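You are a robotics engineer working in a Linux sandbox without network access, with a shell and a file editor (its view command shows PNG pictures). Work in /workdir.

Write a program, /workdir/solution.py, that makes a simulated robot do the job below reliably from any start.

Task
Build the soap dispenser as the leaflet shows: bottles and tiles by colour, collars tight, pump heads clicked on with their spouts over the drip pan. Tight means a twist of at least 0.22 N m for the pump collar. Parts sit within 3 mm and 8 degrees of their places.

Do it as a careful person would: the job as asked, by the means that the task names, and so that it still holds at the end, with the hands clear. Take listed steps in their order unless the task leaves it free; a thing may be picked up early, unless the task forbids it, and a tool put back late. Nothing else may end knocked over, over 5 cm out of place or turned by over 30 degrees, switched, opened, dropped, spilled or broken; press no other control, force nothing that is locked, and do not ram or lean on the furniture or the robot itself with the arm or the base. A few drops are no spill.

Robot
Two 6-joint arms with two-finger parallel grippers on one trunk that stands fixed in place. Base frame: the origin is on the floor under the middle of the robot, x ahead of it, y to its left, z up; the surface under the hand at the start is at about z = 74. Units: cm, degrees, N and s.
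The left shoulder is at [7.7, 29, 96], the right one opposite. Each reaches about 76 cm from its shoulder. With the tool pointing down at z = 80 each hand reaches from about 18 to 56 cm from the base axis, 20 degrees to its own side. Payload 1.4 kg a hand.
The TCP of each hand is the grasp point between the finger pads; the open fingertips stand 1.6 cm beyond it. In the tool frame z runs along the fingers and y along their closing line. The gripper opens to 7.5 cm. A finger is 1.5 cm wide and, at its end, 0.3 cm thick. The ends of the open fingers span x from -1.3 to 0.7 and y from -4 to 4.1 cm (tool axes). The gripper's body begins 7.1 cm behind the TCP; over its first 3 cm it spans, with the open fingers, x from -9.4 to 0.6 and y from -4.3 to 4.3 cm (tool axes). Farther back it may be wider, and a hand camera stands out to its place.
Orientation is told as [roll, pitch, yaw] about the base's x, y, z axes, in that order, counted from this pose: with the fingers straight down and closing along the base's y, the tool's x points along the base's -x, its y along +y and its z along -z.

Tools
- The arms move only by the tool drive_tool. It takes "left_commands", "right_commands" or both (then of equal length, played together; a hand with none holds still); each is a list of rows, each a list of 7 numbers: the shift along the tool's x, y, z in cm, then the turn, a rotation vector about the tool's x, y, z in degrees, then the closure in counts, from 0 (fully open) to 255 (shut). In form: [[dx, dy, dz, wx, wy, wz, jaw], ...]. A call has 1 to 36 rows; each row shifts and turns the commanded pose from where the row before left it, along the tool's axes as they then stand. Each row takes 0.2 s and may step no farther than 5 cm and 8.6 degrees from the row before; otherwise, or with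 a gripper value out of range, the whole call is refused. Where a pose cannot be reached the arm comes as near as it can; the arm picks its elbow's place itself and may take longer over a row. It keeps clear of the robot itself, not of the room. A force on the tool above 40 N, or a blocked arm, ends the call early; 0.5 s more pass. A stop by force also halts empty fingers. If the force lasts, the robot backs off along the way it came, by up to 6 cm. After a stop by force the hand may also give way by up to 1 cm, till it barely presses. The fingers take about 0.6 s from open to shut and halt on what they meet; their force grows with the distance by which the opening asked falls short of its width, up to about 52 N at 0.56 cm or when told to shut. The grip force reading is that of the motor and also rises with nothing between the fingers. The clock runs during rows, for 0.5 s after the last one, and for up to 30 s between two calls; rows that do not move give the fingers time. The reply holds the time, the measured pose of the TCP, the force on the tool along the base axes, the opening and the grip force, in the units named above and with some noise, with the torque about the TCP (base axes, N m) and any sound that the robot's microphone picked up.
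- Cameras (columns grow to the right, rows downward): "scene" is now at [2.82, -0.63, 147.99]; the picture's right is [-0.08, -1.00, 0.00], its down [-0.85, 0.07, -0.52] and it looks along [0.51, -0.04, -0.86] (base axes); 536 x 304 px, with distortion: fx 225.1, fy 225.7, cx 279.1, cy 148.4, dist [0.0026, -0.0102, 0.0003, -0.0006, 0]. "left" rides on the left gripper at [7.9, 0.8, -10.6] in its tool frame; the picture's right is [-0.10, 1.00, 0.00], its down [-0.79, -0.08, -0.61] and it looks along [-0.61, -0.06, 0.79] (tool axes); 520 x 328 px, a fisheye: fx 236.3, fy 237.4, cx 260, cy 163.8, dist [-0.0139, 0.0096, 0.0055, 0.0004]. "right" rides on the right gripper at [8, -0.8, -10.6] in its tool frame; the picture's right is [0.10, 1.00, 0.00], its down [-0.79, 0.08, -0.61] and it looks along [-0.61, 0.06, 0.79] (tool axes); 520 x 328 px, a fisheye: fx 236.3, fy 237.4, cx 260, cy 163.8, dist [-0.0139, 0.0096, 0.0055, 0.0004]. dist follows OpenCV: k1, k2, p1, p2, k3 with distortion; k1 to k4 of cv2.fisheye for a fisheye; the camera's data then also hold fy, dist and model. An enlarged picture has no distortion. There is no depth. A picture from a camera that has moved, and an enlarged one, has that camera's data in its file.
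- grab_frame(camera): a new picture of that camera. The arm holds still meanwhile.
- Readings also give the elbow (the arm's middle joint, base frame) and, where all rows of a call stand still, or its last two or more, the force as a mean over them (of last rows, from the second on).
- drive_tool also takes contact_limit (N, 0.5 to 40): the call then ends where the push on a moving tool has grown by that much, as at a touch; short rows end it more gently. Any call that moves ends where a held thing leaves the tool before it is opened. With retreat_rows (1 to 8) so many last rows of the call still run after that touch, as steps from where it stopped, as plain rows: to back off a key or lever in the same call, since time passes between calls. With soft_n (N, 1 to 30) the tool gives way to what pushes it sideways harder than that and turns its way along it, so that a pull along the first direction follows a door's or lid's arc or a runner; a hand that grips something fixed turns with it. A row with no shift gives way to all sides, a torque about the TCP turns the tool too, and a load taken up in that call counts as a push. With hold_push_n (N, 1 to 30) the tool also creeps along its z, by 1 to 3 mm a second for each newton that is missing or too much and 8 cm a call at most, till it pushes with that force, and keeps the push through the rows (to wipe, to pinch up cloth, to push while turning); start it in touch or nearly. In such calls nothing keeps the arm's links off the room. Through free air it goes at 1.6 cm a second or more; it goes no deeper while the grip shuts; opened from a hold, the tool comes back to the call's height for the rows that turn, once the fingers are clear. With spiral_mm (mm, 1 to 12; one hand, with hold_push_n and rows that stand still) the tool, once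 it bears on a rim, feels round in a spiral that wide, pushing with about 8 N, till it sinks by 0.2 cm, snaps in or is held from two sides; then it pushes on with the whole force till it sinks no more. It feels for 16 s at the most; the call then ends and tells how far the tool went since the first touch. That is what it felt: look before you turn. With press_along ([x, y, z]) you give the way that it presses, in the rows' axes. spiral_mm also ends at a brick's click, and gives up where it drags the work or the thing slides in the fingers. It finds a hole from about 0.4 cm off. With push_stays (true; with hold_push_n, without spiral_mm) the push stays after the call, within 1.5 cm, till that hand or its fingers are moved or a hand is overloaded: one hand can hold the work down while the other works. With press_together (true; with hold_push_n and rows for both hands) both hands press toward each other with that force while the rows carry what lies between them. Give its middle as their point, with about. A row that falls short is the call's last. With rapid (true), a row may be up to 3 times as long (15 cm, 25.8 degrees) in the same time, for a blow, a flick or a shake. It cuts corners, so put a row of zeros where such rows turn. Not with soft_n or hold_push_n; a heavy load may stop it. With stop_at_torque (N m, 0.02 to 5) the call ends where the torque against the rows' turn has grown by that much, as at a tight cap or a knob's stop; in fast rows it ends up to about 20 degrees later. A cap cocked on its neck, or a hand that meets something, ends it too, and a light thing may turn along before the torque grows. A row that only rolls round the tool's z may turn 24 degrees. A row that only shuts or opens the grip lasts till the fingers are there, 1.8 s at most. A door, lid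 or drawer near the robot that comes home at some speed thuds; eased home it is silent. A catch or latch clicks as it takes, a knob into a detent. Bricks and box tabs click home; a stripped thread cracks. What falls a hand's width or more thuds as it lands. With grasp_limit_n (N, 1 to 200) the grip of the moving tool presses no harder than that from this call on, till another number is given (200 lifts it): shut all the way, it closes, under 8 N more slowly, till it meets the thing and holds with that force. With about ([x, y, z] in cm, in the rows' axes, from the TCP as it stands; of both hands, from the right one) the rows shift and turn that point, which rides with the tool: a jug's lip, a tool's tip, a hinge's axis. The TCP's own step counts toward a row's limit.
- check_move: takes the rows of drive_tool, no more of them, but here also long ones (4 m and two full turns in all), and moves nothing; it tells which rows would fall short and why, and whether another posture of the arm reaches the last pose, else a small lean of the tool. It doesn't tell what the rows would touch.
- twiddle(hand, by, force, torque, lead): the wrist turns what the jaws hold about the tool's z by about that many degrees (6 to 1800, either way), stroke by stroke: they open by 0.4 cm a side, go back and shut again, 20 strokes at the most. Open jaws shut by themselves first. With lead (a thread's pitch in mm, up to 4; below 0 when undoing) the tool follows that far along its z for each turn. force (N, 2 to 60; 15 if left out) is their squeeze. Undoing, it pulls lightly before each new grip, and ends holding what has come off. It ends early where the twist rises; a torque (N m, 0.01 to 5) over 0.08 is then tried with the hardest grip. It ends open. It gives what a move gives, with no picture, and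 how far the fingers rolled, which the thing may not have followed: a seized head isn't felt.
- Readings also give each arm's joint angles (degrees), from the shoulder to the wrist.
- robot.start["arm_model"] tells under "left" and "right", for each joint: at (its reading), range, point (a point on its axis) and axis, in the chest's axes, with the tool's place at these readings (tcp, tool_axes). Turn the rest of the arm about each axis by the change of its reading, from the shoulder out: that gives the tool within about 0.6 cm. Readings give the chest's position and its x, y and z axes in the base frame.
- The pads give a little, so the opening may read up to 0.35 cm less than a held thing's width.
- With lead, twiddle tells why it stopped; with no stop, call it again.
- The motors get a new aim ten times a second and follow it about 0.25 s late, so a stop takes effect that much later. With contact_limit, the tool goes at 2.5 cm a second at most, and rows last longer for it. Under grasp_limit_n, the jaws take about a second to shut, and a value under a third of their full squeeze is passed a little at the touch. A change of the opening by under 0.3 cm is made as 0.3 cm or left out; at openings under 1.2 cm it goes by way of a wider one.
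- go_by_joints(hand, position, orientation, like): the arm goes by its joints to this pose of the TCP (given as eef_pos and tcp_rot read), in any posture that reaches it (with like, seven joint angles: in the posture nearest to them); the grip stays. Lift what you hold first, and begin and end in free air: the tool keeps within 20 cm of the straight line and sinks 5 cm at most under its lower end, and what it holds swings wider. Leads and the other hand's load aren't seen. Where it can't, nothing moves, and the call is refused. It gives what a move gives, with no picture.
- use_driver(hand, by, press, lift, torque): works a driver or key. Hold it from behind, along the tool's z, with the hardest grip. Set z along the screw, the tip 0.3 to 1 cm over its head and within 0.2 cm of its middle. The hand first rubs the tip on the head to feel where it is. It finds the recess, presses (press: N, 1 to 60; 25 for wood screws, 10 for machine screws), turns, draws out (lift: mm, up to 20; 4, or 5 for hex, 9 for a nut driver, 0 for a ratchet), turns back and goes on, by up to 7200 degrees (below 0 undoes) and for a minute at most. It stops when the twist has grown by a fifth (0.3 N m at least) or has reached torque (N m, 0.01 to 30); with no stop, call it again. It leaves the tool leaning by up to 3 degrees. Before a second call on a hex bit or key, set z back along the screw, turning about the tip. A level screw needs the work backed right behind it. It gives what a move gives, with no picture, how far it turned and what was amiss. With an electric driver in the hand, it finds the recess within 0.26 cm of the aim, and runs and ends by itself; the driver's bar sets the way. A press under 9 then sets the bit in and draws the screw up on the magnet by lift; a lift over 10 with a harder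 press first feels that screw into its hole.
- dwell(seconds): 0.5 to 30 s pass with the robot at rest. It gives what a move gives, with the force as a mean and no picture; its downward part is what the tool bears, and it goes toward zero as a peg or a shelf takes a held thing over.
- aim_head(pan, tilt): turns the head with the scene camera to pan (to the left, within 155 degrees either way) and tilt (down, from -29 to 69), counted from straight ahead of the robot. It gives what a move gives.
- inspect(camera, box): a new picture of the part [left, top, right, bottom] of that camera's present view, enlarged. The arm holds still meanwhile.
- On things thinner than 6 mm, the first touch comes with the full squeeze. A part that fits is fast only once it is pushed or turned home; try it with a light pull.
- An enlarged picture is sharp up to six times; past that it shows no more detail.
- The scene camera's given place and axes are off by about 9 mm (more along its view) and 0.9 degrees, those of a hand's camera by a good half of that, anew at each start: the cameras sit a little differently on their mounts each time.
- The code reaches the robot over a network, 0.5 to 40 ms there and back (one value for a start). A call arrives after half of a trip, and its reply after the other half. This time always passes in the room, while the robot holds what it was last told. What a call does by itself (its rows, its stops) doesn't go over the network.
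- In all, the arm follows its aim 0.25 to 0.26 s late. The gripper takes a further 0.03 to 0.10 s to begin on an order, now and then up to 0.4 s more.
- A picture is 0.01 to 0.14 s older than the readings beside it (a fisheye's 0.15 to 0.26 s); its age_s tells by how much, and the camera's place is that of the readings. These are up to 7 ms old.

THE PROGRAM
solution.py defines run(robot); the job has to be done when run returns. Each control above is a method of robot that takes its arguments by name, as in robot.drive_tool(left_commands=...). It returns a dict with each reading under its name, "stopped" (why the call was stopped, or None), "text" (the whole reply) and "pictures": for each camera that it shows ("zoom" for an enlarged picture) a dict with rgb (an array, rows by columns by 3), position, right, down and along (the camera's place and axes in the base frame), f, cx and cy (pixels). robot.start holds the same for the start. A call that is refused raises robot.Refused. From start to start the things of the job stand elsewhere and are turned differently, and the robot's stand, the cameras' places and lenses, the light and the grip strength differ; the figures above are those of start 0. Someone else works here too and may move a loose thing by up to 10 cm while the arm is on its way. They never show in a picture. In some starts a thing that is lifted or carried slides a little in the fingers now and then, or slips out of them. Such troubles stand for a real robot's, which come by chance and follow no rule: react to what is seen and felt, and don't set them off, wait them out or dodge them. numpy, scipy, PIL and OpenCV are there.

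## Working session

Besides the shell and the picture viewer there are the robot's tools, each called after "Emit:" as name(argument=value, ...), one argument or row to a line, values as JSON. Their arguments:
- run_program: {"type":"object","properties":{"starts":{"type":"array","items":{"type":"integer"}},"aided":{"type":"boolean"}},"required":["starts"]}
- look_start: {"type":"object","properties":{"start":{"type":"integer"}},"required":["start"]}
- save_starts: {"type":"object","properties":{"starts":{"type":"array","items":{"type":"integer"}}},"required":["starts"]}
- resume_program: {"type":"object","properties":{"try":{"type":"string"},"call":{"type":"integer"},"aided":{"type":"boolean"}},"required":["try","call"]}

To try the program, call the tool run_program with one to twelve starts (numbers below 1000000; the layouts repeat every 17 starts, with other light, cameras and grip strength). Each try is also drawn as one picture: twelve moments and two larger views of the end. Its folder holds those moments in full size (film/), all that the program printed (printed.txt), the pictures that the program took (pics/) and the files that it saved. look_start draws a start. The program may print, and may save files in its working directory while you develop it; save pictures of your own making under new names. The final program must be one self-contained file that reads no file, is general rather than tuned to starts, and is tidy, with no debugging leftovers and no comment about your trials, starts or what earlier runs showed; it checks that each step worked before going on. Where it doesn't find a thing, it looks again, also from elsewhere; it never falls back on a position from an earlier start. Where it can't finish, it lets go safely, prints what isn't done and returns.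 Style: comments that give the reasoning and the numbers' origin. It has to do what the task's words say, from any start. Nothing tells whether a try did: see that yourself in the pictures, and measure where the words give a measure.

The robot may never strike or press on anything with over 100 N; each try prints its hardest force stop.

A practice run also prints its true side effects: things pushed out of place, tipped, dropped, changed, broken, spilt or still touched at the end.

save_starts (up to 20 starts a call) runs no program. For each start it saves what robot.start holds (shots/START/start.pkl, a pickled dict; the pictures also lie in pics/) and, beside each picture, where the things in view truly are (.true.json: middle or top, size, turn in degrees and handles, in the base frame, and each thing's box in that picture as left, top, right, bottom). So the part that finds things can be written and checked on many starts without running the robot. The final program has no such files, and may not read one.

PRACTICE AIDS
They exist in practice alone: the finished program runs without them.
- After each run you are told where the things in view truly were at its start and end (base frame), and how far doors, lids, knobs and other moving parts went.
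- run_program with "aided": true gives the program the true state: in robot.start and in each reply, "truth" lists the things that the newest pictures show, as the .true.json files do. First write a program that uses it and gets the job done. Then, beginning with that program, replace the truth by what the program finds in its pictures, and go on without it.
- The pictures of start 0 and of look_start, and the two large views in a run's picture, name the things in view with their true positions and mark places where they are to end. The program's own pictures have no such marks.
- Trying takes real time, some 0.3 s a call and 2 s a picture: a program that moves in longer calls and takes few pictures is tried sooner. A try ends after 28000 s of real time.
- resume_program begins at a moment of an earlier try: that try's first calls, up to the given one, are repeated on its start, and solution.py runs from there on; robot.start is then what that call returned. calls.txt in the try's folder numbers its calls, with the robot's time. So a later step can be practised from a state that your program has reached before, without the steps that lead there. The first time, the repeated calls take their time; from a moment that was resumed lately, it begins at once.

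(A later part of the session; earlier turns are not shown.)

```bash
cd /workdir && cat src/job.py src/debug.py
```

```text
# ----------------------------------------------------------------------------
# The workplace: what stands where, and the ways between
# ----------------------------------------------------------------------------

class Plan:
    """A hand, its pose in the part's frame, the part's width there, the part's pose at the end and
    as it is held to go in, how far it goes down into that place, and whether that is its seat or
    only a stop on the way."""

    def __init__(self, hand, grasp, width, goal, held_at, entry, final, cost):
        self.hand, self.grasp, self.width = hand, grasp, width
        self.goal, self.held_at, self.entry, self.final, self.cost = goal, held_at, entry, final, cost


def tilt_of(T):
    return np.degrees(np.arccos(np.clip(-T[..., 2, 2], -1, 1)))


class Workplace:
    PARKING = (27, 47, 101)  # for the left hand: beside the work and out of the head camera's way

    def __init__(self, robot):
        self.robot = robot
        self.hands = [Hand(robot, 'left'), Hand(robot, 'right')]
        self.kit = self.order = self.rack = None
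        self.scenery = []  # bodies that are known well enough to take bearings from
        self.clutter = [(PLATE, np.eye(4))]  # bodies that are only in the way
        # Those that hide the most come first, as they are looked for in this order.
        self.parts = [*(Part(BOTTLES, c) for c in COLOURS), Part(YOKES), Part(PANS), *(Part(TILES, c) for c in COLOURS),
                      *(Part(kind) for kind in (INSERTS, HEADS, COLLARS) for _ in SOCKET_Y)]

    def bodies(self, but=None):
        return self.scenery + self.clutter + [p.body for p in self.parts if p is not but and p.T is not None]

    # -- planning

    def rate(self, hand, poses, widths, rise, bodies):
        """A cost for working at each of the tool poses and coming down to it from rise higher up
        (inf where the arm cannot, or the hand would touch something)."""
        widths = np.broadcast_to(widths, poses.shape[:-2])
        costs = np.full(widths.shape, np.inf)
        upright = tilt_of(poses) < 62
        if not upright.any():
            return costs
        # A round part offers the same pose many times over.
        _, first, again = np.unique(np.c_[poses[upright].reshape(-1, 16), widths[upright]].round(3) + 0.0,
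                                    axis=0, return_index=True, return_inverse=True)
        poses, widths = poses[upright][first], widths[upright][first]
        cost, room, fit = np.full(len(poses), np.inf), np.full(len(poses), np.inf), np.arange(len(poses))
        for height in (0, rise):
            if len(fit):
                room[fit] = np.minimum(room[fit], hand.solve(up(height) @ poses[fit])[1])
                fit = fit[room[fit] > 1.5]
        for width in np.unique(widths[fit]):
            alike = fit[widths[fit] == width]
            for some in np.array_split(alike, len(alike) // 200 + 1):
                points = hand.points(width) @ poses[some, :3, :3].swapaxes(1, 2) + poses[some, None, :3, 3]
                gap = np.min([clearance(points + (0, 0, height), bodies, 1.0) for height in (0, 1.5, 4)], 0)
                cost[some] = np.where(gap > 0.05, 4 * (1 - gap) ** 2 + np.maximum(16 - room[some], 0) ** 2 / 50, np.inf)
        costs[upright] = (cost + 0.7 * (tilt_of(poses) / 30) ** 2 + 10 * poses[:, 2, 1] ** 2)[again.ravel()]
        return costs

    def rate_grasps(self, hand, part, T, bodies):
        """The cost of each of the part's grasps, were it to lie at T among those bodies."""
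        kind = part.kind
        cost = self.rate(hand, T @ kind.grasps, np.minimum(kind.widths + 1.6, FULL_OPENING),
                         max(part.draw + 2, 4), bodies + [(part.solids, T)])
        if kind is BOTTLES:  # it is heavy enough to swivel between the pads if taken beside its middle
            cost += np.linalg.norm(((T @ kind.grasps @ [*PAD, 1])[:, :3] - apply(T, (0, 0, 4.4)))[:, :2], axis=1)
        return cost

    def plan(self, part, seat, entry, stops=()):
        """The first leg of the best way to bring the part to its seat, or None. On the way it may
        be set down twice, at any of the stops (pose, entry), and be taken again by either hand."""
        kind, places = part.kind, [*stops, (seat, entry)]
        leans, turns = np.array(list(itertools.product(kind.leans, kind.turns))).T
        goals = np.array([[T @ pose(R=rpy(0, -lean, 0)) @ spin(turn) for lean, turn in zip(leans, turns)] for T, _ in places])
        rise = max(e for _, e in places) + 2
        taking, placing = [], []  # hand, place, (turn,) grasp
        for hand in self.hands:
            there = self.rate(hand, goals[:, :, None] @ kind.grasps, kind.widths + 0.8, rise, self.bodies(part))
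            here = self.rate_grasps(hand, part, part.T, self.bodies(part))
            taking.append(np.vstack([here, there[:-1, 0]]) + kind.reluctance + 3)
            placing.append(there + leans[:, None])
        taking, placing = np.array(taking), np.array(placing)
        arriving = placing.min(2)
        legs = np.array([(leaving[:, None] + arriving).min((0, 2)) for leaving in taking.swapaxes(0, 1)])
        onward = np.r_[np.full(len(stops), np.inf), 0]  # from each place to the seat
        for _ in range(2):
            onward[:-1] = (legs[1:] + onward).min(1)
        total = taking[:, None, None, 0] + placing + onward[:, None, None]
        h, place, turn, g = np.unravel_index(total.argmin(), total.shape)
        if np.isfinite(total.min()):
            return Plan(self.hands[h], kind.grasps[g], kind.widths[g], places[place][0] @ spin(turns[turn]),
                        goals[place, turn], places[place][1], place == len(stops), total.min())
        return None

    def free_places(self, part, count):
        """So many poses in which the part could be set down on the open mat, spread at random."""
        rests = [rest for rest in part.kind.rests + part.kind.tumbles if not rest.stand and not rest.leaning
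                 and abs(apply(rest.pose, part.points)[:, 2].min()) < 0.1]
        if lean_of(part.T) < 30:  # what stands the right way up stays so
            rests = [rest for rest in rests if lean_of(rest.pose) < 30]
        others = [body for body in self.bodies(part) if body[0] is not MAT]
        rng, places = np.random.default_rng(count), []
        for _ in range(40 * count if rests else 0):
            x, y = rng.uniform(np.add(MAT_LO, 3), np.subtract(MAT_HI, 3))
            T = self.kit @ pose((x, y, 0)) @ spin(rng.uniform(0, 360)) @ rests[len(places) % len(rests)].pose
            # The robot's own plate would hide a thing that lay nearer than 24 cm from its head camera.
            if (T[0, 3] > 24 and leeway(self.kit, part.solids, T)[1] < 1
                    and clearance(apply(T, part.points)[None], others)[0] > 1.6):
                places.append((T, 0.3))
            if len(places) == count:
                break
        return places

    # -- moving

    def travel(self, hand, T):
        """Goes to T: straight up, across by the joints, and straight down, as low as is clear."""
        start, (goal, room) = hand.aimed, hand.solve(T)
        if room < -1.5:
            raise Trouble('a pose is out of reach')
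        ends = hand.poses(np.array([start, goal]))
        points = hand.points(hand.width)
        if hand.held:
            points = np.vstack([points, apply(hand.hold, hand.held.points)])
        bodies, routes = self.bodies(hand.held), []
        for rise in (0, 2, 5, 8, 12, 16, 21):
            legs = []
            for q, end in zip((start, goal), ends):
                height = ends[:, 2, 3].max() + rise - end[2, 3] if rise else 0
                count = math.ceil(height / 1.5)
                legs.append([q])
                for k in range(1, count + 1):
                    higher, room = hand.solve(up(height * k / count) @ end, legs[-1][-1])
                    if room < 0:  # out of reach as it stands: raise the shoulder and let the tool tip up
                        higher = legs[-1][-1] - [0, 1.6, 0, 0, 0, 0]
                    legs[-1].append(higher)
            count = math.ceil(np.abs(legs[0][-1] - legs[1][-1]).max() / 2) + 1
            path = np.array([*legs[0][:-1], *np.linspace(legs[0][-1], legs[1][-1], count + 1), *legs[1][-2::-1]])
            poses = hand.poses(path)
            gap = clearance(points @ poses[:, :3, :3].swapaxes(1, 2) + poses[:, None, :3, 3], bodies, 2.5)
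            # Near its ends the way can be no freer than they are.
            away = np.linalg.norm(poses[:, None, :2, 3] - ends[:, :2, 3], axis=2) + 0.1 * np.abs(path[:, None, 5] - path[[0, -1], 5])
            wanted = np.minimum((gap[[0, -1]] - 0.3 + 0.4 * away).min(1), 2.4)
            routes.append(((gap - wanted).min(), path, poses))
            if routes[-1][0] >= 0:
                break
        lack, path, poses = max(routes, key=lambda route: route[0])
        note('travel', hand.name, T[:3, 3], 'rise', rise, 'lack', lack)  #DBG
        # Rows of up to 3.5 cm or 7 degrees (17 cm a second), shorter at both ends.
        steps = np.maximum(*(np.linalg.norm(part, axis=1) / most for part, most in
                             zip(np.split(untwist(inv(poses[:-1]) @ poses[1:]), 2, axis=1), (3.5, 7))))
        along = np.r_[0, np.cumsum(steps + 1e-6)]
        count = math.ceil(along[-1]) + 2
        pace = np.minimum(np.minimum(np.arange(count) + 1, count - np.arange(count)) / 3, 1)
        marks = np.cumsum(pace) * along[-1] / pace.sum()
        if not hand.drive(np.array([np.interp(marks, along, angles) for angles in path.T]).T, still=2, trim=0.2):
            raise Trouble('the arm was stopped on its way: ' + str(hand.reply['stopped']))

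    def park(self, *hands):
        for hand in hands:
            T = tool(np.multiply(self.PARKING, (1, hand.side, 1)), 0, 5)
            if apart(hand.pose, T)[0] > 4:
                self.travel(hand, T)

    def use(self, hand):
        """Gets the other arm out of this hand's way."""
        self.park(*(other for other in self.hands if other is not hand))

    def hover(self, hand, at, height, yaw):
        """Points the fingers at a place from that much higher up, about at that yaw, if the arm can."""
        choices = list(itertools.product((0, -15, 15, -30, 30, -50, 50), (-20, -10, 0, 10, 20, 30, 40)))
        poses = np.array([tool(at, yaw + more, tilt) @ up(-height / math.cos(math.radians(tilt))) for more, tilt in choices])
        cost = self.rate(hand, poses, hand.width, 0, self.bodies()) + [(more / 20) ** 2 for more, _ in choices]
        cost += 10 * ((poses @ hand.mount)[:, 0, 3] < min(PLATE[0].box[-1, 0], 40 - at[0]))  # the plate hides what is near
        if np.isfinite(cost.min()):
            self.use(hand)
            self.travel(hand, poses[cost.argmin()])
        return np.isfinite(cost.min())

    # -- looking

    def survey(self, hand, at=None, size=0.0, learn=True):
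        """Takes pictures and finds the hand's pose from what stands firm. Gives the views."""
        views = hand.look(at, size)
        if hand.held:
            hand.held.T = hand.pose @ hand.hold
        known = self.scenery + [p.body for p in self.parts if p.built]
        loose = [p.body for p in self.parts if not p.built and p.T is not None]
        hand.locate(views, known, self.clutter + loose + hand.bodies(hand.pose), learn)
        return views

    def fit(self, hand, part, views, T, pivot, prior):
        others = self.bodies(part) + hand.bodies(views[0].T @ inv(hand.mount))
        fit = Fit(views, [(part.solids, T)], others, pivot, prior, small=True)
        note('fit', part.name, fit.delta, np.sqrt(np.diag(fit.cov)), 'sup', fit.support, 'score', fit.score, fit.count, fit=fit)  #DBG
        return fit

    def measure(self, hand, part, near, far):
        """Looks for the part where it is thought to be, and tells whether it is there. near is
        the likely error (cm and degrees); a place within far has to fit clearly better."""
        views = self.survey(hand, apply(part.T, part.middle), part.size)
        pivot = apply(part.T, (0, 0, part.middle[2]))
        near, far = (self.fit(hand, part, views, part.T, pose(pivot), spread(sigma) + hand.doubt(pivot))
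                     for sigma in (near, far))
        fit = far if far.score + far.support > near.score + near.support + 0.1 else near
        found = fit.support > 0.42 and fit.count >= 15  # its own shadow can hide half of a dark part's rim
        if found:
            part.T = fit.motion @ part.T
        return found

    def look_over(self, view, hands=()):
        """Searches a view for whatever has not been found yet."""
        finder = Finder(view, self.kit)
        arms = [body for hand in hands for body in hand.bodies(view.T @ inv(hand.mount))]
        if not any(solids is LEAFLET for solids, _ in self.clutter):
            self.clutter += [(LEAFLET, T) for T, _ in finder.find(LEAFLET, [Rest(60)], self.bodies() + arms)]
        if self.rack is None:
            for self.rack, _ in finder.find(RACK, [Rest(180)], self.bodies() + arms):
                self.scenery.append((RACK, self.rack))
                for part, y in zip((p for p in self.parts if p.kind is INSERTS), RACK_HOLES):
                    part.T = self.rack @ pose((0, y, RACK_TOP))  # each is measured before it is taken
        for name in dict.fromkeys(p.name for p in self.parts if p.T is None):
            lost = [p for p in self.parts if p.name == name and p.T is None]
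            kind, solids = lost[0].kind, lost[0].solids
            rests = kind.rests + kind.tumbles * any(p.fallen for p in lost)
            for part, (T, rest) in zip(lost, finder.find(solids, rests, self.bodies() + arms, len(lost))):
                if rest.stand:
                    self.clutter.append((rest.stand, T))
                if kind is TILES:  # its outline does not tell its face and top: take it as turned the least
                    twins = [T @ pose(part.middle, rot(turn)) @ pose(-part.middle) for turn in np.vstack([np.zeros(3), 180 * np.eye(3)])]
                    T = max(twins, key=lambda U: np.trace(U[:3, :3].T @ (self.kit if part.last is None else part.last)[:3, :3]))
                part.T = T
                note('FOUND', part.name, T[:3, 3], yaw_of(T), lean_of(T))  #DBG

    def find_kit(self):
        """Finds the kit and all that can be seen of its parts with the head camera."""
        self.park(*self.hands)
        for pan, tilt in ((0, 60), (15, 52), (-15, 52), (0, 68)):
            self.robot.aim_head(pan=pan, tilt=tilt)
            view = panorama(self.robot)
            found = find_kit(view)
            if found:
                self.kit, self.order = found
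                self.scenery = kit_bodies(*found)
                self.look_over(view)
                return
        raise Trouble('the base with its three dots is not to be seen')

    def take_bearings(self, hand):
        """Learns the errors of a hand's camera and arm from its fingers and from the base, seen from three sides."""
        hand.calibrate()
        seen = 0
        for yaw in (-20, -60, 15, -40, 0, 35):
            if seen < 3 and self.hover(hand, apply(self.kit, (-3, 4 * hand.side, 0)), 19, yaw * hand.side):
                self.survey(hand)
                seen += hand.sight.support > 0.6
        if not seen:
            raise Trouble(f"the {hand.name} hand's camera does not find the base")

    def search(self, done):
        """Looks for what is missing until done() is true: with the head, then with the hands from place to place."""
        self.park(*self.hands)
        view = panorama(self.robot)
        place_head(view, self.kit, self.order, self.bodies()[len(self.scenery):])
        self.look_over(view)
        self.search_by_hand(done)

    def search_by_hand(self, done):
        wanted = [p.kind for p in self.parts if p.T is None]
        sides = (1, -1) if set(wanted) & {TILES, PANS, BOTTLES, YOKES} else (-1, 1)  # parts are laid out by kind
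        for side, (x, y) in itertools.product(sides, ((-19, 30), (0, 28), (-19, 8), (12, 40), (-10, 46), (-28, 40))):
            hand, at = self.hands[side < 0], apply(self.kit, (x, side * y, 0))
            at[0] = max(at[0], 22)
            if not done() and self.hover(hand, at, 24, 0):
                for view in self.survey(hand, at, 18)[::-1]:
                    self.look_over(view, [hand])
import pickle, time
np.set_printoptions(precision=2, suppress=True, linewidth=250)
_N = [0]; _T = [0.0]; _CALLS = [0]
def note(*a, fit=None):
    tag = ''
    if fit is not None and getattr(fit, 'seen', None) and hasattr(fit, 'found') and len(fit.found) == sum(len(e['uv']) for _, e in fit.seen):
        _N[0] += 1; tag = f'[f{_N[0]:03d}]'; ims = []; n0 = 0
        for v, e in fit.seen:
            im = np.zeros((max(x.rgb.shape[0] for x, _ in fit.seen), v.rgb.shape[1], 3), np.uint8); im[:v.rgb.shape[0]] = v.rgb
            for i, u in enumerate(e['uv']):
                cv2.circle(im, tuple(np.rint(u * 16).astype(int)), 12, (0, 255, 0) if fit.found[n0 + i] else (255, 0, 0), -1, cv2.LINE_AA, 4)
            n0 += len(e['uv']); ims.append(im)
        pickle.dump(fit.args, open(f'f{_N[0]:03d}.pkl', 'wb'))
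        cv2.imwrite(f'f{_N[0]:03d}.jpg', np.hstack(ims)[..., ::-1], [1, 88])
    print(f'{_T[0]:.0f}', *[round(float(x), 2) if isinstance(x, (float, np.floating)) else x for x in a], tag, file=open('say.txt', 'a'))
def trace(h, T, n, options):
    r = h.reply; _T[0] = r['time_s']
    extra = [k for k in r if not k.startswith(('left', 'right', 'chest', 'head')) and k not in ('text', 'pictures', 'stopped', 'time_s', 'truth')]
    note('   >', h.name[0], n, h.pose[:3, 3], 'lag', h.reading[:3, 3] - T[:3, 3], rotvec(h.reading[:3, :3] @ T[:3, :3].T), 'F', h.force, 'M', np.array(r[h.name + '_moment']), 'w', h.width, r[h.name + '_grasp_force'], options or '', r['stopped'] or '', *[(k, r[k]) for k in extra])
class Counted:
    def __init__(s, robot): s._r = robot; s.start = robot.start; s.Refused = robot.Refused
    def __getattr__(s, k):
        f = getattr(s._r, k)
        def g(**kw):
            _CALLS[0] += 1
            return f(**kw)
        return g
import io, types
def _named():
    out = {}
    for k, v in list(globals().items()):
        if isinstance(v, type) and v.__module__ == Job.__module__ or isinstance(v, Kind): out[id(v)] = k
        if isinstance(v, Kind):
            for i, r in enumerate(v.rests + v.tumbles): out[id(r.stand)] = f'({k}.rests + {k}.tumbles)[{i}].stand'
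    out.update(_REG)
    return out
def checkpoint(job, tag):
    names = _named()
    class P(pickle.Pickler):
        def persistent_id(s, o):
            return 'robot' if o is job.robot else 'None' if isinstance(o, Fit) else names.get(id(o))
    for h in job.hands: h.reply = {k: v for k, v in h.reply.items() if k != 'pictures'}
    P(open(f'ck{_CALLS[0]}.pkl', 'wb')).dump((job, _CALLS[0], _N[0])); note('CHECKPOINT', _CALLS[0], tag, 'cpu', time.process_time())
def restore(robot, data):
    class U(pickle.Unpickler):
        def persistent_load(s, k): return robot if k == 'robot' else eval(k)
    job, _CALLS[0], _N[0] = U(io.BytesIO(data)).load()
    return job
def told(job, hand, goal):
    if 'truth' in job.robot.start:
        r = job.robot.grab_frame(camera=hand.name)
        near = sorted(r.get('truth', []), key=lambda t: np.linalg.norm(np.array(t['centre']) - goal[:3, 3]))
        word = hand.held.kind.name if hand.held else ''
        note('TRUTH', [(t['name'], t['centre'], t['yaw'], t['tilt']) for t in near if word.split(' ')[-1] in t['name']][:2])

def _registry():
    out = {}
    for k, v in list(globals().items()):
        if k.isupper() and k[0] != '_':
            for kk, vv in ([(k, v)] + [(f'{k}[{a!r}]', b) for a, b in (v.items() if isinstance(v, dict) else enumerate(v) if isinstance(v, list) else ())]):
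                if isinstance(vv, list) and vv and isinstance(vv[0], Solid): out[id(vv)] = kk
    out[id(TILES.rests[0].stand)] = 'TILES.rests[0].stand'
    return out
_REG = _registry(); _vi = View.__init__; _fi = Fit.__init__
def _v(s, picture, T=None):
    _vi(s, picture, T); s.meta = {k: v for k, v in picture.items() if k != 'rgb'}; s.call = _CALLS[0]
def _f(s, views, bodies, others, pivot, prior, **kw):
    enc = lambda B: [(_REG[id(a)], T) for a, T in B if id(a) in _REG]
    s.args = dict(views=[(v.call, v.meta, v.T.copy()) for v in views], bodies=enc(bodies), others=enc(others), pivot=pivot, prior=prior, kw=kw)
    _fi(s, views, bodies, others, pivot, prior, **kw)
View.__init__ = _v; Fit.__init__ = _f

MODE = [0]; SHOVE = 0.0
def shove(attempt):
    MODE[0] += SHOVE > 0
    a = 2.4 * MODE[0]
    note('SHOVE', MODE[0] % 2 and 'builtin' or 'own', SHOVE * (attempt == 0))
    return pose(SHOVE * (attempt == 0) * np.array([math.cos(a), math.sin(a), 0]))
def builtin(hand):
    level = hand.pose[2, 3]
    hand.drive([], still=3, hold_push_n=6, spiral_mm=5, press_along=[*map(float, hand.reading[:3, :3].T @ [0, 0, -1])])
    note('BUILTIN', level - hand.pose[2, 3], hand.reply['text'][:400].replace('\n', ' '))
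    hand.aim, hand.lead = hand.motors, hand.slack
    return hand.pose[2, 3] < level - 0.17
```

```bash
cd /workdir && cat src/model.py src/parts.py
```

```text
# ----------------------------------------------------------------------------
# The kit's shapes (cm), measured in enlarged pictures from many sides
# ----------------------------------------------------------------------------

def block(lo, hi, paint, **more):
    return Solid([(x, y, z) for x in (lo[0], hi[0]) for y in (lo[1], hi[1]) for z in (lo[2], hi[2])],
                 paint, **more)


def lathe(profile, paint, at=(0, 0), sides=36, **more):
    """An upright round solid through the given (radius, height) pairs."""
    turns = np.arange(sides) * 2 * np.pi / sides
    return Solid([(at[0] + r * math.cos(t), at[1] + r * math.sin(t), z) for r, z in profile for t in turns],
                 paint, **more)


def rod(a, b, radius, paint):
    """A round bar between two points of the x-z plane."""
    a, b = np.array(a, float), np.array(b, float)
    up = np.cross((b - a) / np.linalg.norm(b - a), [0, 1, 0])
    return Solid([p + radius * (math.cos(t) * up + [0, math.sin(t), 0])
                  for p in (a, b) for t in np.arange(16) * np.pi / 8], paint)


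def rounded(lo, hi, radius, paint):
    """A block with rounded edges."""
    q = np.radians([0, 30, 60, 90])
    octant = [(math.cos(a) * math.cos(b), math.sin(a) * math.cos(b), math.sin(b)) for a in q for b in q[:3]]
    middle, half = (np.array(hi) + lo) / 2, (np.array(hi) - lo) / 2
    return Solid([middle + np.array([i, j, k]) * (half - radius + radius * np.array(d))
                  for d in octant + [(0, 0, 1)] for i in (-1, 1) for j in (-1, 1) for k in (-1, 1)], paint)


def hole(radius, z, y=0.0):
    """A hole in a level face. Only its rim counts, as anything may show through it."""
    return lathe([(radius, z - 0.01), (radius, z + 0.01)], 'other', (0, y))


def board(low, high, **more):
    """The leaflet between two heights. It is an A3 sheet that leans back by 30 degrees."""
    return Solid([(z * math.tan(math.radians(30)) + x, y, z) for z in (low, high) for x in (0, 0.3)
                  for y in (21.1, -21.1)], 'white', spacing=0.6, **more)


def fence(x, y, half_x, half_y, wall, height, lead):
    """Four dark walls on the base round a rectangle, with a lead-in along their inner top edge."""
    top = BASE_TOP + height
    section = [(0, BASE_TOP), (wall, BASE_TOP), (wall, top), (lead, top), (0, top - 2 * lead)]
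    walls = []
    for s in (-1, 1):
        walls.append([(x + s * (half_x + d), y + e * (half_y + wall), z) for d, z in section for e in (-1, 1)])
        walls.append([(x + e * (half_x + wall), y + s * (half_y + d), z) for d, z in section for e in (-1, 1)])
    return [Solid(corners, 'dark') for corners in walls]


# The kit's frame: origin on the mat under the middle socket, x to the back, y to the left.
BASE_TOP, PITCH, SLOT_X, PAN_X, POST_Y = 1.55, 6.6, -3.8, -7.1, 10.4
SOCKET_Y = (PITCH, 0.0, -PITCH)
MAT_THICKNESS, MAT_LO, MAT_HI = 0.9, (-24.7, -38.7), (7.7, 38.2)
SHOULDER, BOTTLE_TOP = 8.0, 10.6
RACK_TOP, RACK_HOLES = 10.6, (5.5, 0.0, -5.5)

BASE = [rounded((-9.7, -11.62, 0), (3.35, 11.62, BASE_TOP), 0.33, 'marble'),
        *fence(PAN_X, 0, 1.68, 9.08, 0.3, 0.38, 0.1),
        *(wall for y in SOCKET_Y for wall in fence(0, y, 2.35, 2.35, 0.4, 1.4, 0.125)),
        *(wall for y in SOCKET_Y for wall in fence(SLOT_X, y, 0.3, 2.25, 0.3, 0.8, 0.1)),
        *(lathe([(0.39, BASE_TOP), (0.39, 10.6), (0.24, 10.75)], 'chrome', (0, y), 20)
          for y in (POST_Y, -POST_Y))]
MAT = [block((*MAT_LO, -MAT_THICKNESS), (*MAT_HI, 0), 'mat', spacing=0.6),
       block((-28, -62, -3), (35, 62, -MAT_THICKNESS), 'table', mute=True, spacing=50)]
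RACK = [block((-1.55, -9, RACK_TOP - 0.6), (1.55, 9, RACK_TOP), 'wood'),
        *(block((-1.55, y - 0.39, 0), (1.55, y + 0.39, RACK_TOP - 0.6), 'wood') for y in (8.61, -8.61))]
LEAFLET = [board(0, 12), board(12, 32, mute=True)]
TILE_STAND = [block((x - 0.2, -1.5, 0), (x + 0.2, 1.5, 0.7), 'wood') for x in (-0.6, 0.6)]

# Each part's frame has its origin under its middle and stands as the part does when built in.
# The insert's origin is under its flange; the head's is under its hub, the spout along -x.
DOT = {c: [lathe([(1.2, 0), (1.2, 0.01)], c)] for c in COLOURS}
TILE = {c: [block((-0.25, -2.2, 0), (0.25, 2.2, 2.97), c, spacing=0.12)] for c in COLOURS}
BOTTLE = {c: [rounded((-2.29, -2.29, 0), (2.29, 2.29, SHOULDER - 0.03), 0.5, c),
              lathe([(1.24, SHOULDER - 0.03), (1.24, BOTTLE_TOP - 0.03)], c, spacing=0.12)] for c in COLOURS}
# The pan's walls mirror the mat, so only its rim can be relied on.
PAN = [block((-1.6, -9, 1.47), (1.6, 9, 1.5), 'steel'), block((-1.59, -8.99, 0), (1.59, 8.99, 1.47), 'other', mute=True)]
YOKE = [block((-2.1, -11.4, 0), (2.1, 11.4, 0.8), 'dark'), *(hole(1.4, 0.8, y) for y in SOCKET_Y),
        *(hole(0.65, 0.8, y) for y in (POST_Y, -POST_Y))]
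INSERT = [lathe([(0.08, -9.85), (0.21, -9.55), (0.21, -3.75)], 'white', sides=16),
          lathe([(0.21, -3.75), (0.75, -2.8), (0.75, 0)], 'white', spacing=0.12),
          lathe([(1.17, 0), (1.17, 0.2)], 'white'),
          lathe([(0.6, 0.2), (0.6, 1.6)], 'white', spacing=0.1),
          lathe([(0.35, 1.6), (0.35, 2.95), (0.27, 3.05)], 'white', sides=20, spacing=0.1)]
COLLAR = [lathe([(1.645, 0), (1.645, 1.95), (1.62, 2)], 'chrome', sides=64, spacing=0.12),
          hole(0.66, 2), hole(1.3, 0)]
HEAD = [lathe([(1.15, 0), (1.15, 1.7), (1.0, 1.85)], 'dark', sides=48, spacing=0.12),
        rod((-1, 0, 1.3), (-4.52, 0, 1.3), 0.285, 'dark'),
        rod((-4.52, 0, 1.3), (-5.18, 0, 0.81), 0.285, 'dark')]


# The hand, in the tool's frame. A finger's sections: z, x of its slanted edge, and the y of its
# inner and outer face counted from its pad.
SECTIONS = [(1.42, -0.6, 0, 0.28), (-1.24, -2.85, 0.06, 0.77), (-3.35, -4.63, 0.2, 1.64), (-5.2, -7.5, 0.4, 2.5)]
FINGERS = [[Solid([(x, side * y, z) for z, back, inner, outer in SECTIONS[k:k + 2]
                   for x in (0.63, back) for y in (inner, outer)], 'dark', spacing=0.15) for k in range(3)]
           + [block((-9.4, min(side * 0.4, side * 3), -6.6), (0.8, max(side * 0.4, side * 3), -5.0), 'dark', mute=True)]
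           for side in (1, -1)]
PALM = [block((-9.4, -4.6, -8.9), (0.9, 4.6, -5.9), 'dark', mute=True)]
WRIST = [lathe([(2.9, -15), (2.9, -8.9)], 'dark', (-4.4, 0), 12, spacing=1.5),
         block((-10, -4.5, -24), (2, 4.5, -15), 'dark', spacing=1.5),
         block((-1.5, -0.9, -12.5), (7, 0.9, -11.3), 'dark', spacing=1.0)]
CAMERA = block((-1.3, -1.3, -2.4), (1.3, 1.3, 0.1), 'dark', spacing=0.8)  # in the camera's own frame
# Points over the hand's surface, too dense for a post to slip between them.
FINGER_SKIN = np.array([(x, y, z) for z in np.arange(1.55, -6.7, -0.5)
                        for back, inner, outer in [[np.interp(-z, -np.array(SECTIONS)[:, 0], column)
                                                    for column in np.array(SECTIONS)[:, 1:].T]]
                        for x in np.linspace(back, 0.63, int((1.8 - back) / 0.6))
                        for y in ((inner, (inner + outer) / 2, outer) if x == back else (outer,))])
BODY_SKIN = np.vstack([[(x, y, -5.9 if abs(y) < 2 else -5.0) for x in np.linspace(-9.4, 0.9, 18) for y in np.linspace(-4.6, 4.6, 16)],
                       PALM[0].points[::4], *(s.points for s in WRIST)])
PAD = np.array([0, 0, 0.7])  # the point between the pads that is put on a part's grip point
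PLATE = [block((-10, -46.5, 80), (16.3, 46.5, 84.5), 'other', mute=True, spacing=50)]  # it carries the arms


def finger_skin(opening):
    return np.vstack([FINGER_SKIN * (1, side, 1) + (0, side * opening / 2, 0) for side in (1, -1)])


# ----------------------------------------------------------------------------
# The parts: how each may lie, how it is gripped and how it goes in
# ----------------------------------------------------------------------------

class Rest:
    """A way to lie on level ground: turned by turn, with the point at that height over the ground.
    Within half of period either way it looks different from each side. stand is what holds it up."""

    def __init__(self, period, turn=(0, 0, 0), point=(0, 0, 0), height=0.0, stand=(), leaning=False):
        self.pose = up(height) @ pose(R=rot(turn)) @ pose(-np.array(point, float))
        self.period, self.stand, self.leaning = period, list(stand), leaning

    def yaws(self, step):
        return np.arange(0, max(self.period, 1), step) - self.period / 2


class Kind:
    """shapes: solids by colour. rests: how it lies as laid out; tumbles: how else, after a fall.
    grips: (point, tool's yaws, width, reluctance) in the part's frame. turns: the yaws in which it
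    may be built in. entry: how far it goes down into its seat; caught: the height over its seat under
    which it is past every rim. squeeze: the grip in N. spare: its solids that the shutting fingers
    must not brush. leans: by how much it may be tipped back as it goes in, to lengthen the arm's reach."""
    TILTS = (-135, -120, -105, -90, -75, -60, -45, -30, -15, 0, 10, 20, 28, 35, 42, 48, 54, 60, 75, 90, 105, 120, 135)

    def __init__(self, name, shapes, rests, tumbles, grips, turns, entry, caught, squeeze=30, spare=(), leans=(0,)):
        self.name, self.shapes, self.rests, self.tumbles = name, shapes, rests, tumbles
        self.turns, self.leans, self.entry, self.caught, self.squeeze = turns, leans, entry, caught, squeeze
        grasps = [(tool(point, yaw, tilt) @ pose(-PAD), width, cost)
                  for point, yaws, width, cost in grips for yaw in yaws for tilt in self.TILTS]
        if spare:
            grasps = [(T, width, cost) for T, width, cost in grasps
                      if clearance(apply(T, finger_skin(width))[None], [(spare, np.eye(4))])[0] > 0.2]
        self.grasps, self.widths, self.reluctance = map(np.array, zip(*grasps))


ROUND, SQUARE = tuple(range(0, 360, 15)), (0, 90, 180, 270)
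# The fingertips end about 1 cm under a grip point, which sets the grip points' least heights. Long
# parts are best taken on the camera's side of their middle, so that it sees their near end.
TILES = Kind('tile', TILE, [Rest(180, stand=TILE_STAND)], [Rest(180), Rest(180, (0, 90, 0), (0, 0, 1.5), 0.25)],
             [((0, 0, 2.45), (0, 180), 4.4, 0), ((0, 0, 2.45), (90, 270), 0.5, 6),
              ((0.8, 0, 2.6), (0, 180), 4.4, 15), ((-0.8, 0, 2.6), (0, 180), 4.4, 15)], (0,), 0.8, 0.35)
PANS = Kind('drip pan', {None: PAN}, [Rest(180)], [],
            [((0, -side * y, 1.6), (side * 90,), 3.2, cost) for y, cost in ((2.5, 0), (0, 2), (5, 2), (-3, 5))
             for side in (1, -1)], (0, 180), 0.4, 0.2)
BOTTLES = Kind('bottle', BOTTLE, [Rest(90), Rest(360, (0, 90, 0), (0, 0, 5), 2.29),
                                  *(Rest(360, turn, leaning=True) for turn in ((15, 0, 0), (11, 11, 0)))], [],
               [((0, 0, 9.5), ROUND, 2.5, 0), ((0, 0, 6.2), SQUARE, 4.6, 3), ((0, 0, 4.6), SQUARE, 4.6, 4)], SQUARE, 1.4, 0.4)
YOKES = Kind('yoke', {None: YOKE}, [Rest(180, height=0.9)], [Rest(180)],
             [((0, -side * y, 1.15), (side * 90,), 4.2, cost) for y, cost in ((3.3, 0), (0, 1), (6.6, 2))
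              for side in (1, -1)], (0, 180), BOTTLE_TOP - SHOULDER, 0.55, squeeze=45, leans=(0, 5))
INSERTS = Kind('pump insert', {None: INSERT}, [], [Rest(360, (0, 84.3, 0), (0, 0, -3.4), 0.83)],
               [((0, 0, 1.5), ROUND, 1.2, 0)], ROUND, 9.85, 0.5)
COLLARS = Kind('collar', {None: COLLAR}, [Rest(0)], [Rest(360, (0, 90, 0), (0, 0, 1), 1.65), Rest(0, (0, 180, 0), height=2)],
               [((0, 0, 1.45), ROUND, 3.3, 0), ((0, 0, 0.9), ROUND, 3.3, 6)], ROUND, 3.8, 0.35)
HEADS = Kind('pump head', {None: HEAD}, [Rest(360)],
             [Rest(360, (0, 180, 0), height=1.85), *(Rest(360, (side * 90, 0, 0), (0, 0, 0.9), 1.15) for side in (1, -1))],
             [((0, 0, z), (yaw, yaw + 180), 2.3, (yaw / 50) ** 2 + cost) for yaw in range(-40, 41, 10)
              for z, cost in ((1.35, 0), (0.8, 6))], (0,), 1.0, 0.75, squeeze=45, spare=HEAD[1:])


class Part:
    def __init__(self, kind, colour=None, T=None):
        self.kind, self.colour, self.solids = kind, colour, kind.shapes[colour]
        self.name = f'{colour} {kind.name}' if colour else kind.name
        self.T = T  # None while it has not been found
        self.last = None  # the pose in which it was lost
        self.built = self.fallen = False
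        corners = np.vstack([s.box for s in self.solids])
        self.middle = (corners.min(0) + corners.max(0)) / 2
        self.size = max(4.5, 1.1 * np.linalg.norm(corners - self.middle, axis=1).max())
        self.keyed = 0 if kind in (INSERTS, COLLARS, HEADS) else corners[:, 1].max()  # the lever of a wrong yaw
        self.points = np.vstack([s.points[::6] for s in self.solids])

    @property
    def body(self):
        return self.solids, self.T

    @property
    def draw(self):
        """How far it has to be lifted to come free."""
        return self.kind.entry + 0.5 if self.kind is INSERTS and lean_of(self.T) < 30 else 1.5
```

```bash
cd /workdir && cat src/find.py
```

```text
# ----------------------------------------------------------------------------
# Finding things anywhere on the table
# ----------------------------------------------------------------------------

TABLE_TOP = 74.0  # as the task gives it


def on_level(view, pixels, z):
    """Where the rays through the pixels meet the level z."""
    eye, rays = view.T[:3, 3], view.rays(pixels)
    return eye + rays * ((z - eye[2]) / np.minimum(rays[:, 2:], -1e-3))


def panorama(robot):
    """One large picture of all that the arms can reach, joined from six enlarged ones."""
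    whole = View(robot.grab_frame(camera='scene')['pictures']['scene'])
    reach = whole.project(np.array([(x, side * y, TABLE_TOP + z) for side in (1, -1)
                                    for x, y, z in ((16, 56, 0), (78, 50, 12))]))
    low, high = reach.min(0), reach.max(0)
    size = min(((high - low) / (3, 2) / whole.size).max(), 0.3) * whole.size
    low = np.clip((low + high) / 2 - size * (1.5, 1), 0.04 * size, whole.size - size * (3.04, 2.04))
    pieces = []
    for place in itertools.product(range(3), range(2)):
        box = np.r_[low + size * place - 0.03 * size, low + size * place + 1.03 * size]
        picture = robot.inspect(camera='scene', box=[*map(float, box)])['pictures']['zoom']
        # Each picture has its own exposure; the whole one serves as the measure.
        left, top, right, bottom = box.round().astype(int)
        gain = whole.rgb[top:bottom, left:right].mean((0, 1)) / picture['rgb'].mean((0, 1))
        pieces.append((View(picture), gain))
    focal = np.mean([view.focal for view, _ in pieces])
    origin = np.max([view.centre / view.focal * focal for view, _ in pieces], 0)
    extent = np.max([(view.size - view.centre) / view.focal * focal for view, _ in pieces], 0) + origin
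    rgb = np.zeros((*extent.astype(int)[::-1], 3), np.float32)
    for view, gain in pieces:
        scale = focal / view.focal
        cv2.warpAffine(np.float32(view.rgb * gain), np.c_[np.diag(scale), origin - scale * view.centre],
                       rgb.shape[1::-1], rgb, borderMode=cv2.BORDER_TRANSPARENT)
    return View(dict(picture, rgb=rgb.clip(0, 255).astype(np.uint8), f=focal,
                     cx=origin[0] + 0.5, cy=origin[1] + 0.5))


def kit_bodies(kit, order):
    """What is fixed to the mat, with the sockets' dots in the given order of colours."""
    return [(BASE, kit), (MAT, kit)] + [(DOT[c], kit @ pose((0, y, BASE_TOP))) for c, y in zip(order, SOCKET_Y)]


def place_head(view, kit, order, others=()):
    """Sets the head camera's pose right by the kit; gives the share of the kit's rim that it sees."""
    for errors in ([1.0, 1.0, 1.5, 0.9, 0.9, 1.5], [0.1] * 6):  # the task's 9 mm and 0.9 degrees, and more
        H = lever(kit[:3, 3] - view.T[:3, 3]) @ np.kron(np.eye(2), view.T[:3, :3])
        fit = Fit([view], kit_bodies(kit, order), list(others), pose(kit[:3, 3]), H @ spread(errors) @ H.T)
        note('place_head', fit.delta, fit.support, fit.count, fit=fit)  #DBG
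        view.T = inv(fit.motion) @ view.T
    return fit.support if fit.count > 100 else 0.0


def find_kit(view):
    """The kit's pose and its dots' colours from left to right, or None. Sets the view right."""
    hues, dots = tint(view.image)[..., 1:], []
    level = TABLE_TOP + MAT_THICKNESS + BASE_TOP
    for colour, depth in itertools.product(COLOURS, (0.55, 0.3)):  # strong light makes a dot pale
        hue = TINTS[PAINT[colour], 1:]
        like = (hues @ hue > depth * hue @ hue) & (hues @ hue > 0.7 * np.linalg.norm(hue) * np.linalg.norm(hues, axis=2))
        _, _, stats, middles = cv2.connectedComponentsWithStats(like.astype(np.uint8))
        for p, pixels in zip(on_level(view, middles[1:], level), stats[1:, cv2.CC_STAT_AREA]):
            area = pixels * np.sum((p - view.T[:3, 3]) ** 2) / view.focal.prod()
            if 1.8 < area < 8:  # a dot measures 4.5 square cm
                dots.append((colour, p))
    rows = []
    for row in itertools.permutations(dots, 3):
        order, (left, middle, right) = zip(*row)
        flaw = abs(np.linalg.norm(left - right) - 2 * PITCH) + np.linalg.norm(left + right - 2 * middle)
        if len(set(order)) == 3 and left[1] > right[1] and flaw < 2:
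            rows.append((flaw, order, middle, math.degrees(math.atan2(right[0] - left[0], left[1] - right[1]))))
    told = view.T
    for _, order, middle, yaw in sorted(rows, key=lambda row: row[0])[:20]:
        kit, view.T = pose(middle - (0, 0, BASE_TOP), rot([0, 0, yaw])), told
        if place_head(view, kit, order) > 0.55:
            # The kit lies level on the table, which tells the camera's tilt and height. Its other
            # errors cannot be told from the kit's own place, so they stay as the robot gives them.
            back = spin(yaw_of(told @ inv(view.T)))
            back[:2, 3] = told[:2, 3] - apply(back, view.T[:3, 3])[:2]
            view.T = back @ view.T
            return back @ kit, order
    view.T = told
    return None


def ground(kit, p, margin=0.0):
    """The height of the mat or the table at a point, for a mat that is wider by margin all round."""
    xy = (p[:2] - kit[:2, 3]) @ kit[:2, :2]
    return kit[2, 3] - MAT_THICKNESS * (np.maximum(MAT_LO - xy, xy - MAT_HI).max() > margin)


def leeway(kit, solids, T):
    """How far a thing at T may be from lying flat (cm and degrees): across the mat's edge it can lean."""
    corners = apply(T, np.vstack([s.box for s in solids]))
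    feet = corners[corners[:, 2] < corners[:, 2].min() + 1.2]
    flat = len({ground(kit, p + d) for p in feet for d in ((0.4, 0.4, 0), (-0.4, -0.4, 0))}) == 1
    return (0.05, 0.3, 0.3) if flat else (0.4, 8, 8)


class Finder:
    """Searches a view for solids that lie on the table, among the edges that known bodies leave unexplained."""
    SECTORS, CELL = 16, 8.0  # edge directions told apart; cm over which a thing looks much the same

    def __init__(self, view, kit):
        self.view, self.kit = view, kit
        gx, gy = (cv2.Sobel(view.image, cv2.CV_32F, *d) for d in ((1, 0), (0, 1)))
        strongest = (gx ** 2 + gy ** 2).argmax(2)[..., None]
        gx, gy = (np.take_along_axis(g, strongest, 2)[..., 0] for g in (gx, gy))
        v, u = np.nonzero(cv2.Canny(gx.astype(np.int16), gy.astype(np.int16), 14, 24, L2gradient=True))
        across = np.c_[gx[v, u], gy[v, u]] / np.hypot(gx[v, u], gy[v, u])[:, None]
        self.uv, self.across = np.tile(np.c_[u, v], (2, 1)), np.vstack([across, -across])
        # At half size: where the picture has another colour than the bare mat or table.
        tints = tint(cv2.copyMakeBorder(view.image, 0, 2, 0, 2, cv2.BORDER_REPLICATE)[:view.size[1] + 1:2, :view.size[0] + 1:2])
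        pixels = 2.0 * np.indices(tints.shape[:2])[::-1].reshape(2, -1).T
        paint = cast([(MAT, kit)], view.T[:3, 3], view.rays(pixels))[1].reshape(tints.shape[:2])
        self.covered = np.ones(paint.shape, np.float32)
        for bare in (paint == PAINT['mat'], paint == PAINT['table']):
            if bare.any():
                unlike = np.linalg.norm((tints[bare] - np.median(tints[bare], 0)) / [0.3, 0.05, 0.05], axis=1)
                self.covered[bare] = np.clip(unlike - 1, 0, 1)

    def sector(self, across):
        return np.rint(np.arctan2(across[:, 1], across[:, 0]) * self.SECTORS / (2 * np.pi)).astype(int) % self.SECTORS

    def evidence(self, paint, known):
        """For each edge direction, a half-size picture of where a thing of that paint may end."""
        view = self.view
        inner, beyond = (cast(known, view.T[:3, 3], view.rays(self.uv + k * self.across))[1] for k in (-3, 3))
        # In front of a known body, only a vivid thing of another colour can be told from it.
        new = np.isin(inner, [PAINT['mat'], PAINT['table']]) & (inner == beyond)
        new |= (inner != paint) & (list(PAINTS)[paint] in COLOURS)
        maps = np.zeros((self.SECTORS, *(view.size[::-1] // 2 + 1)), np.float32)
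        for some in np.array_split(np.nonzero(new)[0], new.sum() // 20000 + 1) if new.any() else ():
            edges = dict(uv=self.uv[some].astype(float), across=self.across[some], beyond=beyond[some],
                         paint=np.full(len(some), paint), crease=np.zeros(len(some), bool))
            marks = np.minimum(edge_marks(view, edges, 1)[0].max(1) / 0.6, 1)
            u, v = (self.uv[some] // 2).T
            for turn, share in ((-1, 0.8), (0, 1), (1, 0.8)):
                np.maximum.at(maps, ((self.sector(edges['across']) + turn) % self.SECTORS, v, u), share * marks)
        return np.array([np.maximum(cv2.dilate(m, np.ones((3, 3))), 0.7 * cv2.dilate(m, np.ones((5, 5)))) for m in maps])

    def guesses(self, maps, solids, rest):
        """Scores and poses in which the solids' outline would lie on unexplained edges."""
        view, limit, busy = self.view, np.array(maps.shape[:0:-1]) - 1, (maps > 0.5).sum(0)
        shown = [s for s in solids if not s.mute]
        core = np.vstack([s.middle + share * (s.corners[::len(s.corners) // 8] - s.middle)
                          for s in shown if s.paint == shown[0].paint for share in (0.25, 0.6)])
        corners = apply(rest.pose, np.vstack([s.box for s in shown]))
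        radius, height = np.linalg.norm(corners[:, :2], axis=1).max(), corners[:, 2].max()
        cube = np.array(list(itertools.product((-1, 1), (-1, 1), (0, 1))))
        for x, y in itertools.product(np.arange(-25, 24, self.CELL), np.arange(-52, 53, self.CELL)):
            p = apply(self.kit, (x, y, 0))
            p[2] = ground(self.kit, p)
            if rest.leaning and len({ground(self.kit, p + 0.8 * self.CELL * d) for d in cube}) == 1:
                continue
            middle = p + (0, 0, height / 2)
            anchor = view.project(middle)
            span = (view.project(middle + cube * (0.55 * self.CELL, 0.55 * self.CELL, 0)) - anchor) // 2
            low, high = span.min(0).astype(int), span.max(0).astype(int)
            box = view.project(p + cube * (radius, radius, height)) // 2
            (left, top), (right, bottom) = np.clip([box.min(0) + low, box.max(0) + high], 0, limit).astype(int)
            if not view.shows(anchor, -20) or busy[top:bottom, left:right].sum() < 8 * np.ptp(box, axis=0).sum():
                continue
            shifts = np.mgrid[low[0]:high[0] + 2:2, low[1]:high[1] + 2:2].reshape(2, -1).T
            poses = [pose(p) @ spin(yaw) @ rest.pose for yaw in rest.yaws(min(15, 40 / radius))]  # 7 mm at the rim
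            scores = np.zeros((len(poses), len(shifts)))
            for score, T in zip(scores, poses):
                edges = outline(view, [(solids, T)], [(rest.stand, T)], gap=max(4, 1.2 * radius), whole=True)
                if len(edges['uv']) >= 10:
                    (u, v), (i, j) = (np.clip((pixels // 2).astype(int) + shifts[:, None], 0, limit).T
                                      for pixels in (edges['uv'], view.project(apply(T, core))))
                    outward = edges['across'] * np.where(edges['paint'] == PAINT['other'], -1, 1)[:, None]  # holes
                    score += maps[self.sector(outward)[:, None], v, u].mean(0) * np.minimum(self.covered[j, i].mean(0) / 0.6, 1)
            places = on_level(view, anchor + 2 * shifts, self.kit[2, 3] + height / 2)
            while scores.max() > 0.35:
                k, n = np.unravel_index(scores.argmax(), scores.shape)
                # What has its middle at the mat's very edge still stands on the mat.
                there = on_level(view, anchor + 2 * shifts[n], ground(self.kit, places[n], 0.5) + height / 2)[0]
                yield scores[k, n], pose(there - middle) @ poses[k]
                scores[:, np.linalg.norm(places - places[n], axis=1) < max(radius, 2.3)] = 0

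    def find(self, solids, rests, known, most=1):
        """The poses of up to so many such things, each with the one of the rests that it lies in."""
        middles, maps = np.array([s.middle for s in solids]), self.evidence(solids[0].paint, known)
        guesses = [(score, T, rest) for rest in rests for score, T in self.guesses(maps, solids, rest)
                   if clearance(apply(T, middles)[None], known)[0] > -0.1
                   and (not rest.leaning or leeway(self.kit, solids, T)[1] > 1)]
        fits = []
        for score, T, rest in sorted(guesses, key=lambda guess: -guess[0])[:3 + 4 * most]:
            if any(apart(T, U)[0] < 0.5 and rank > 0.55 for rank, U, _ in fits):
                continue
            loose = leeway(self.kit, solids, T)
            for spreads in ([0.6, 0.6, *loose, 12], [0.2, 0.2, *loose, 4]):
                fit = Fit([self.view], [(solids + rest.stand, T)], known, pose(apply(T, middles[0])), spread(spreads), small=True)
                T = fit.motion @ T
            note('guess', score, T[:3, 3], yaw_of(T), fit.delta, fit.support, fit.score, fit.count)  #DBG
            if fit.support > 0.5 and fit.support * score > 0.4 and fit.count >= 12:
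                fits.append((fit.score * score ** 2, T, rest))
        found = []
        for _, T, rest in sorted(fits, key=lambda fit: -fit[0]):
            if len(found) < most and clearance(apply(T, middles)[None], [(solids, U) for U, _ in found])[0] > 0.2:
                found.append((T, rest))
        return found
```

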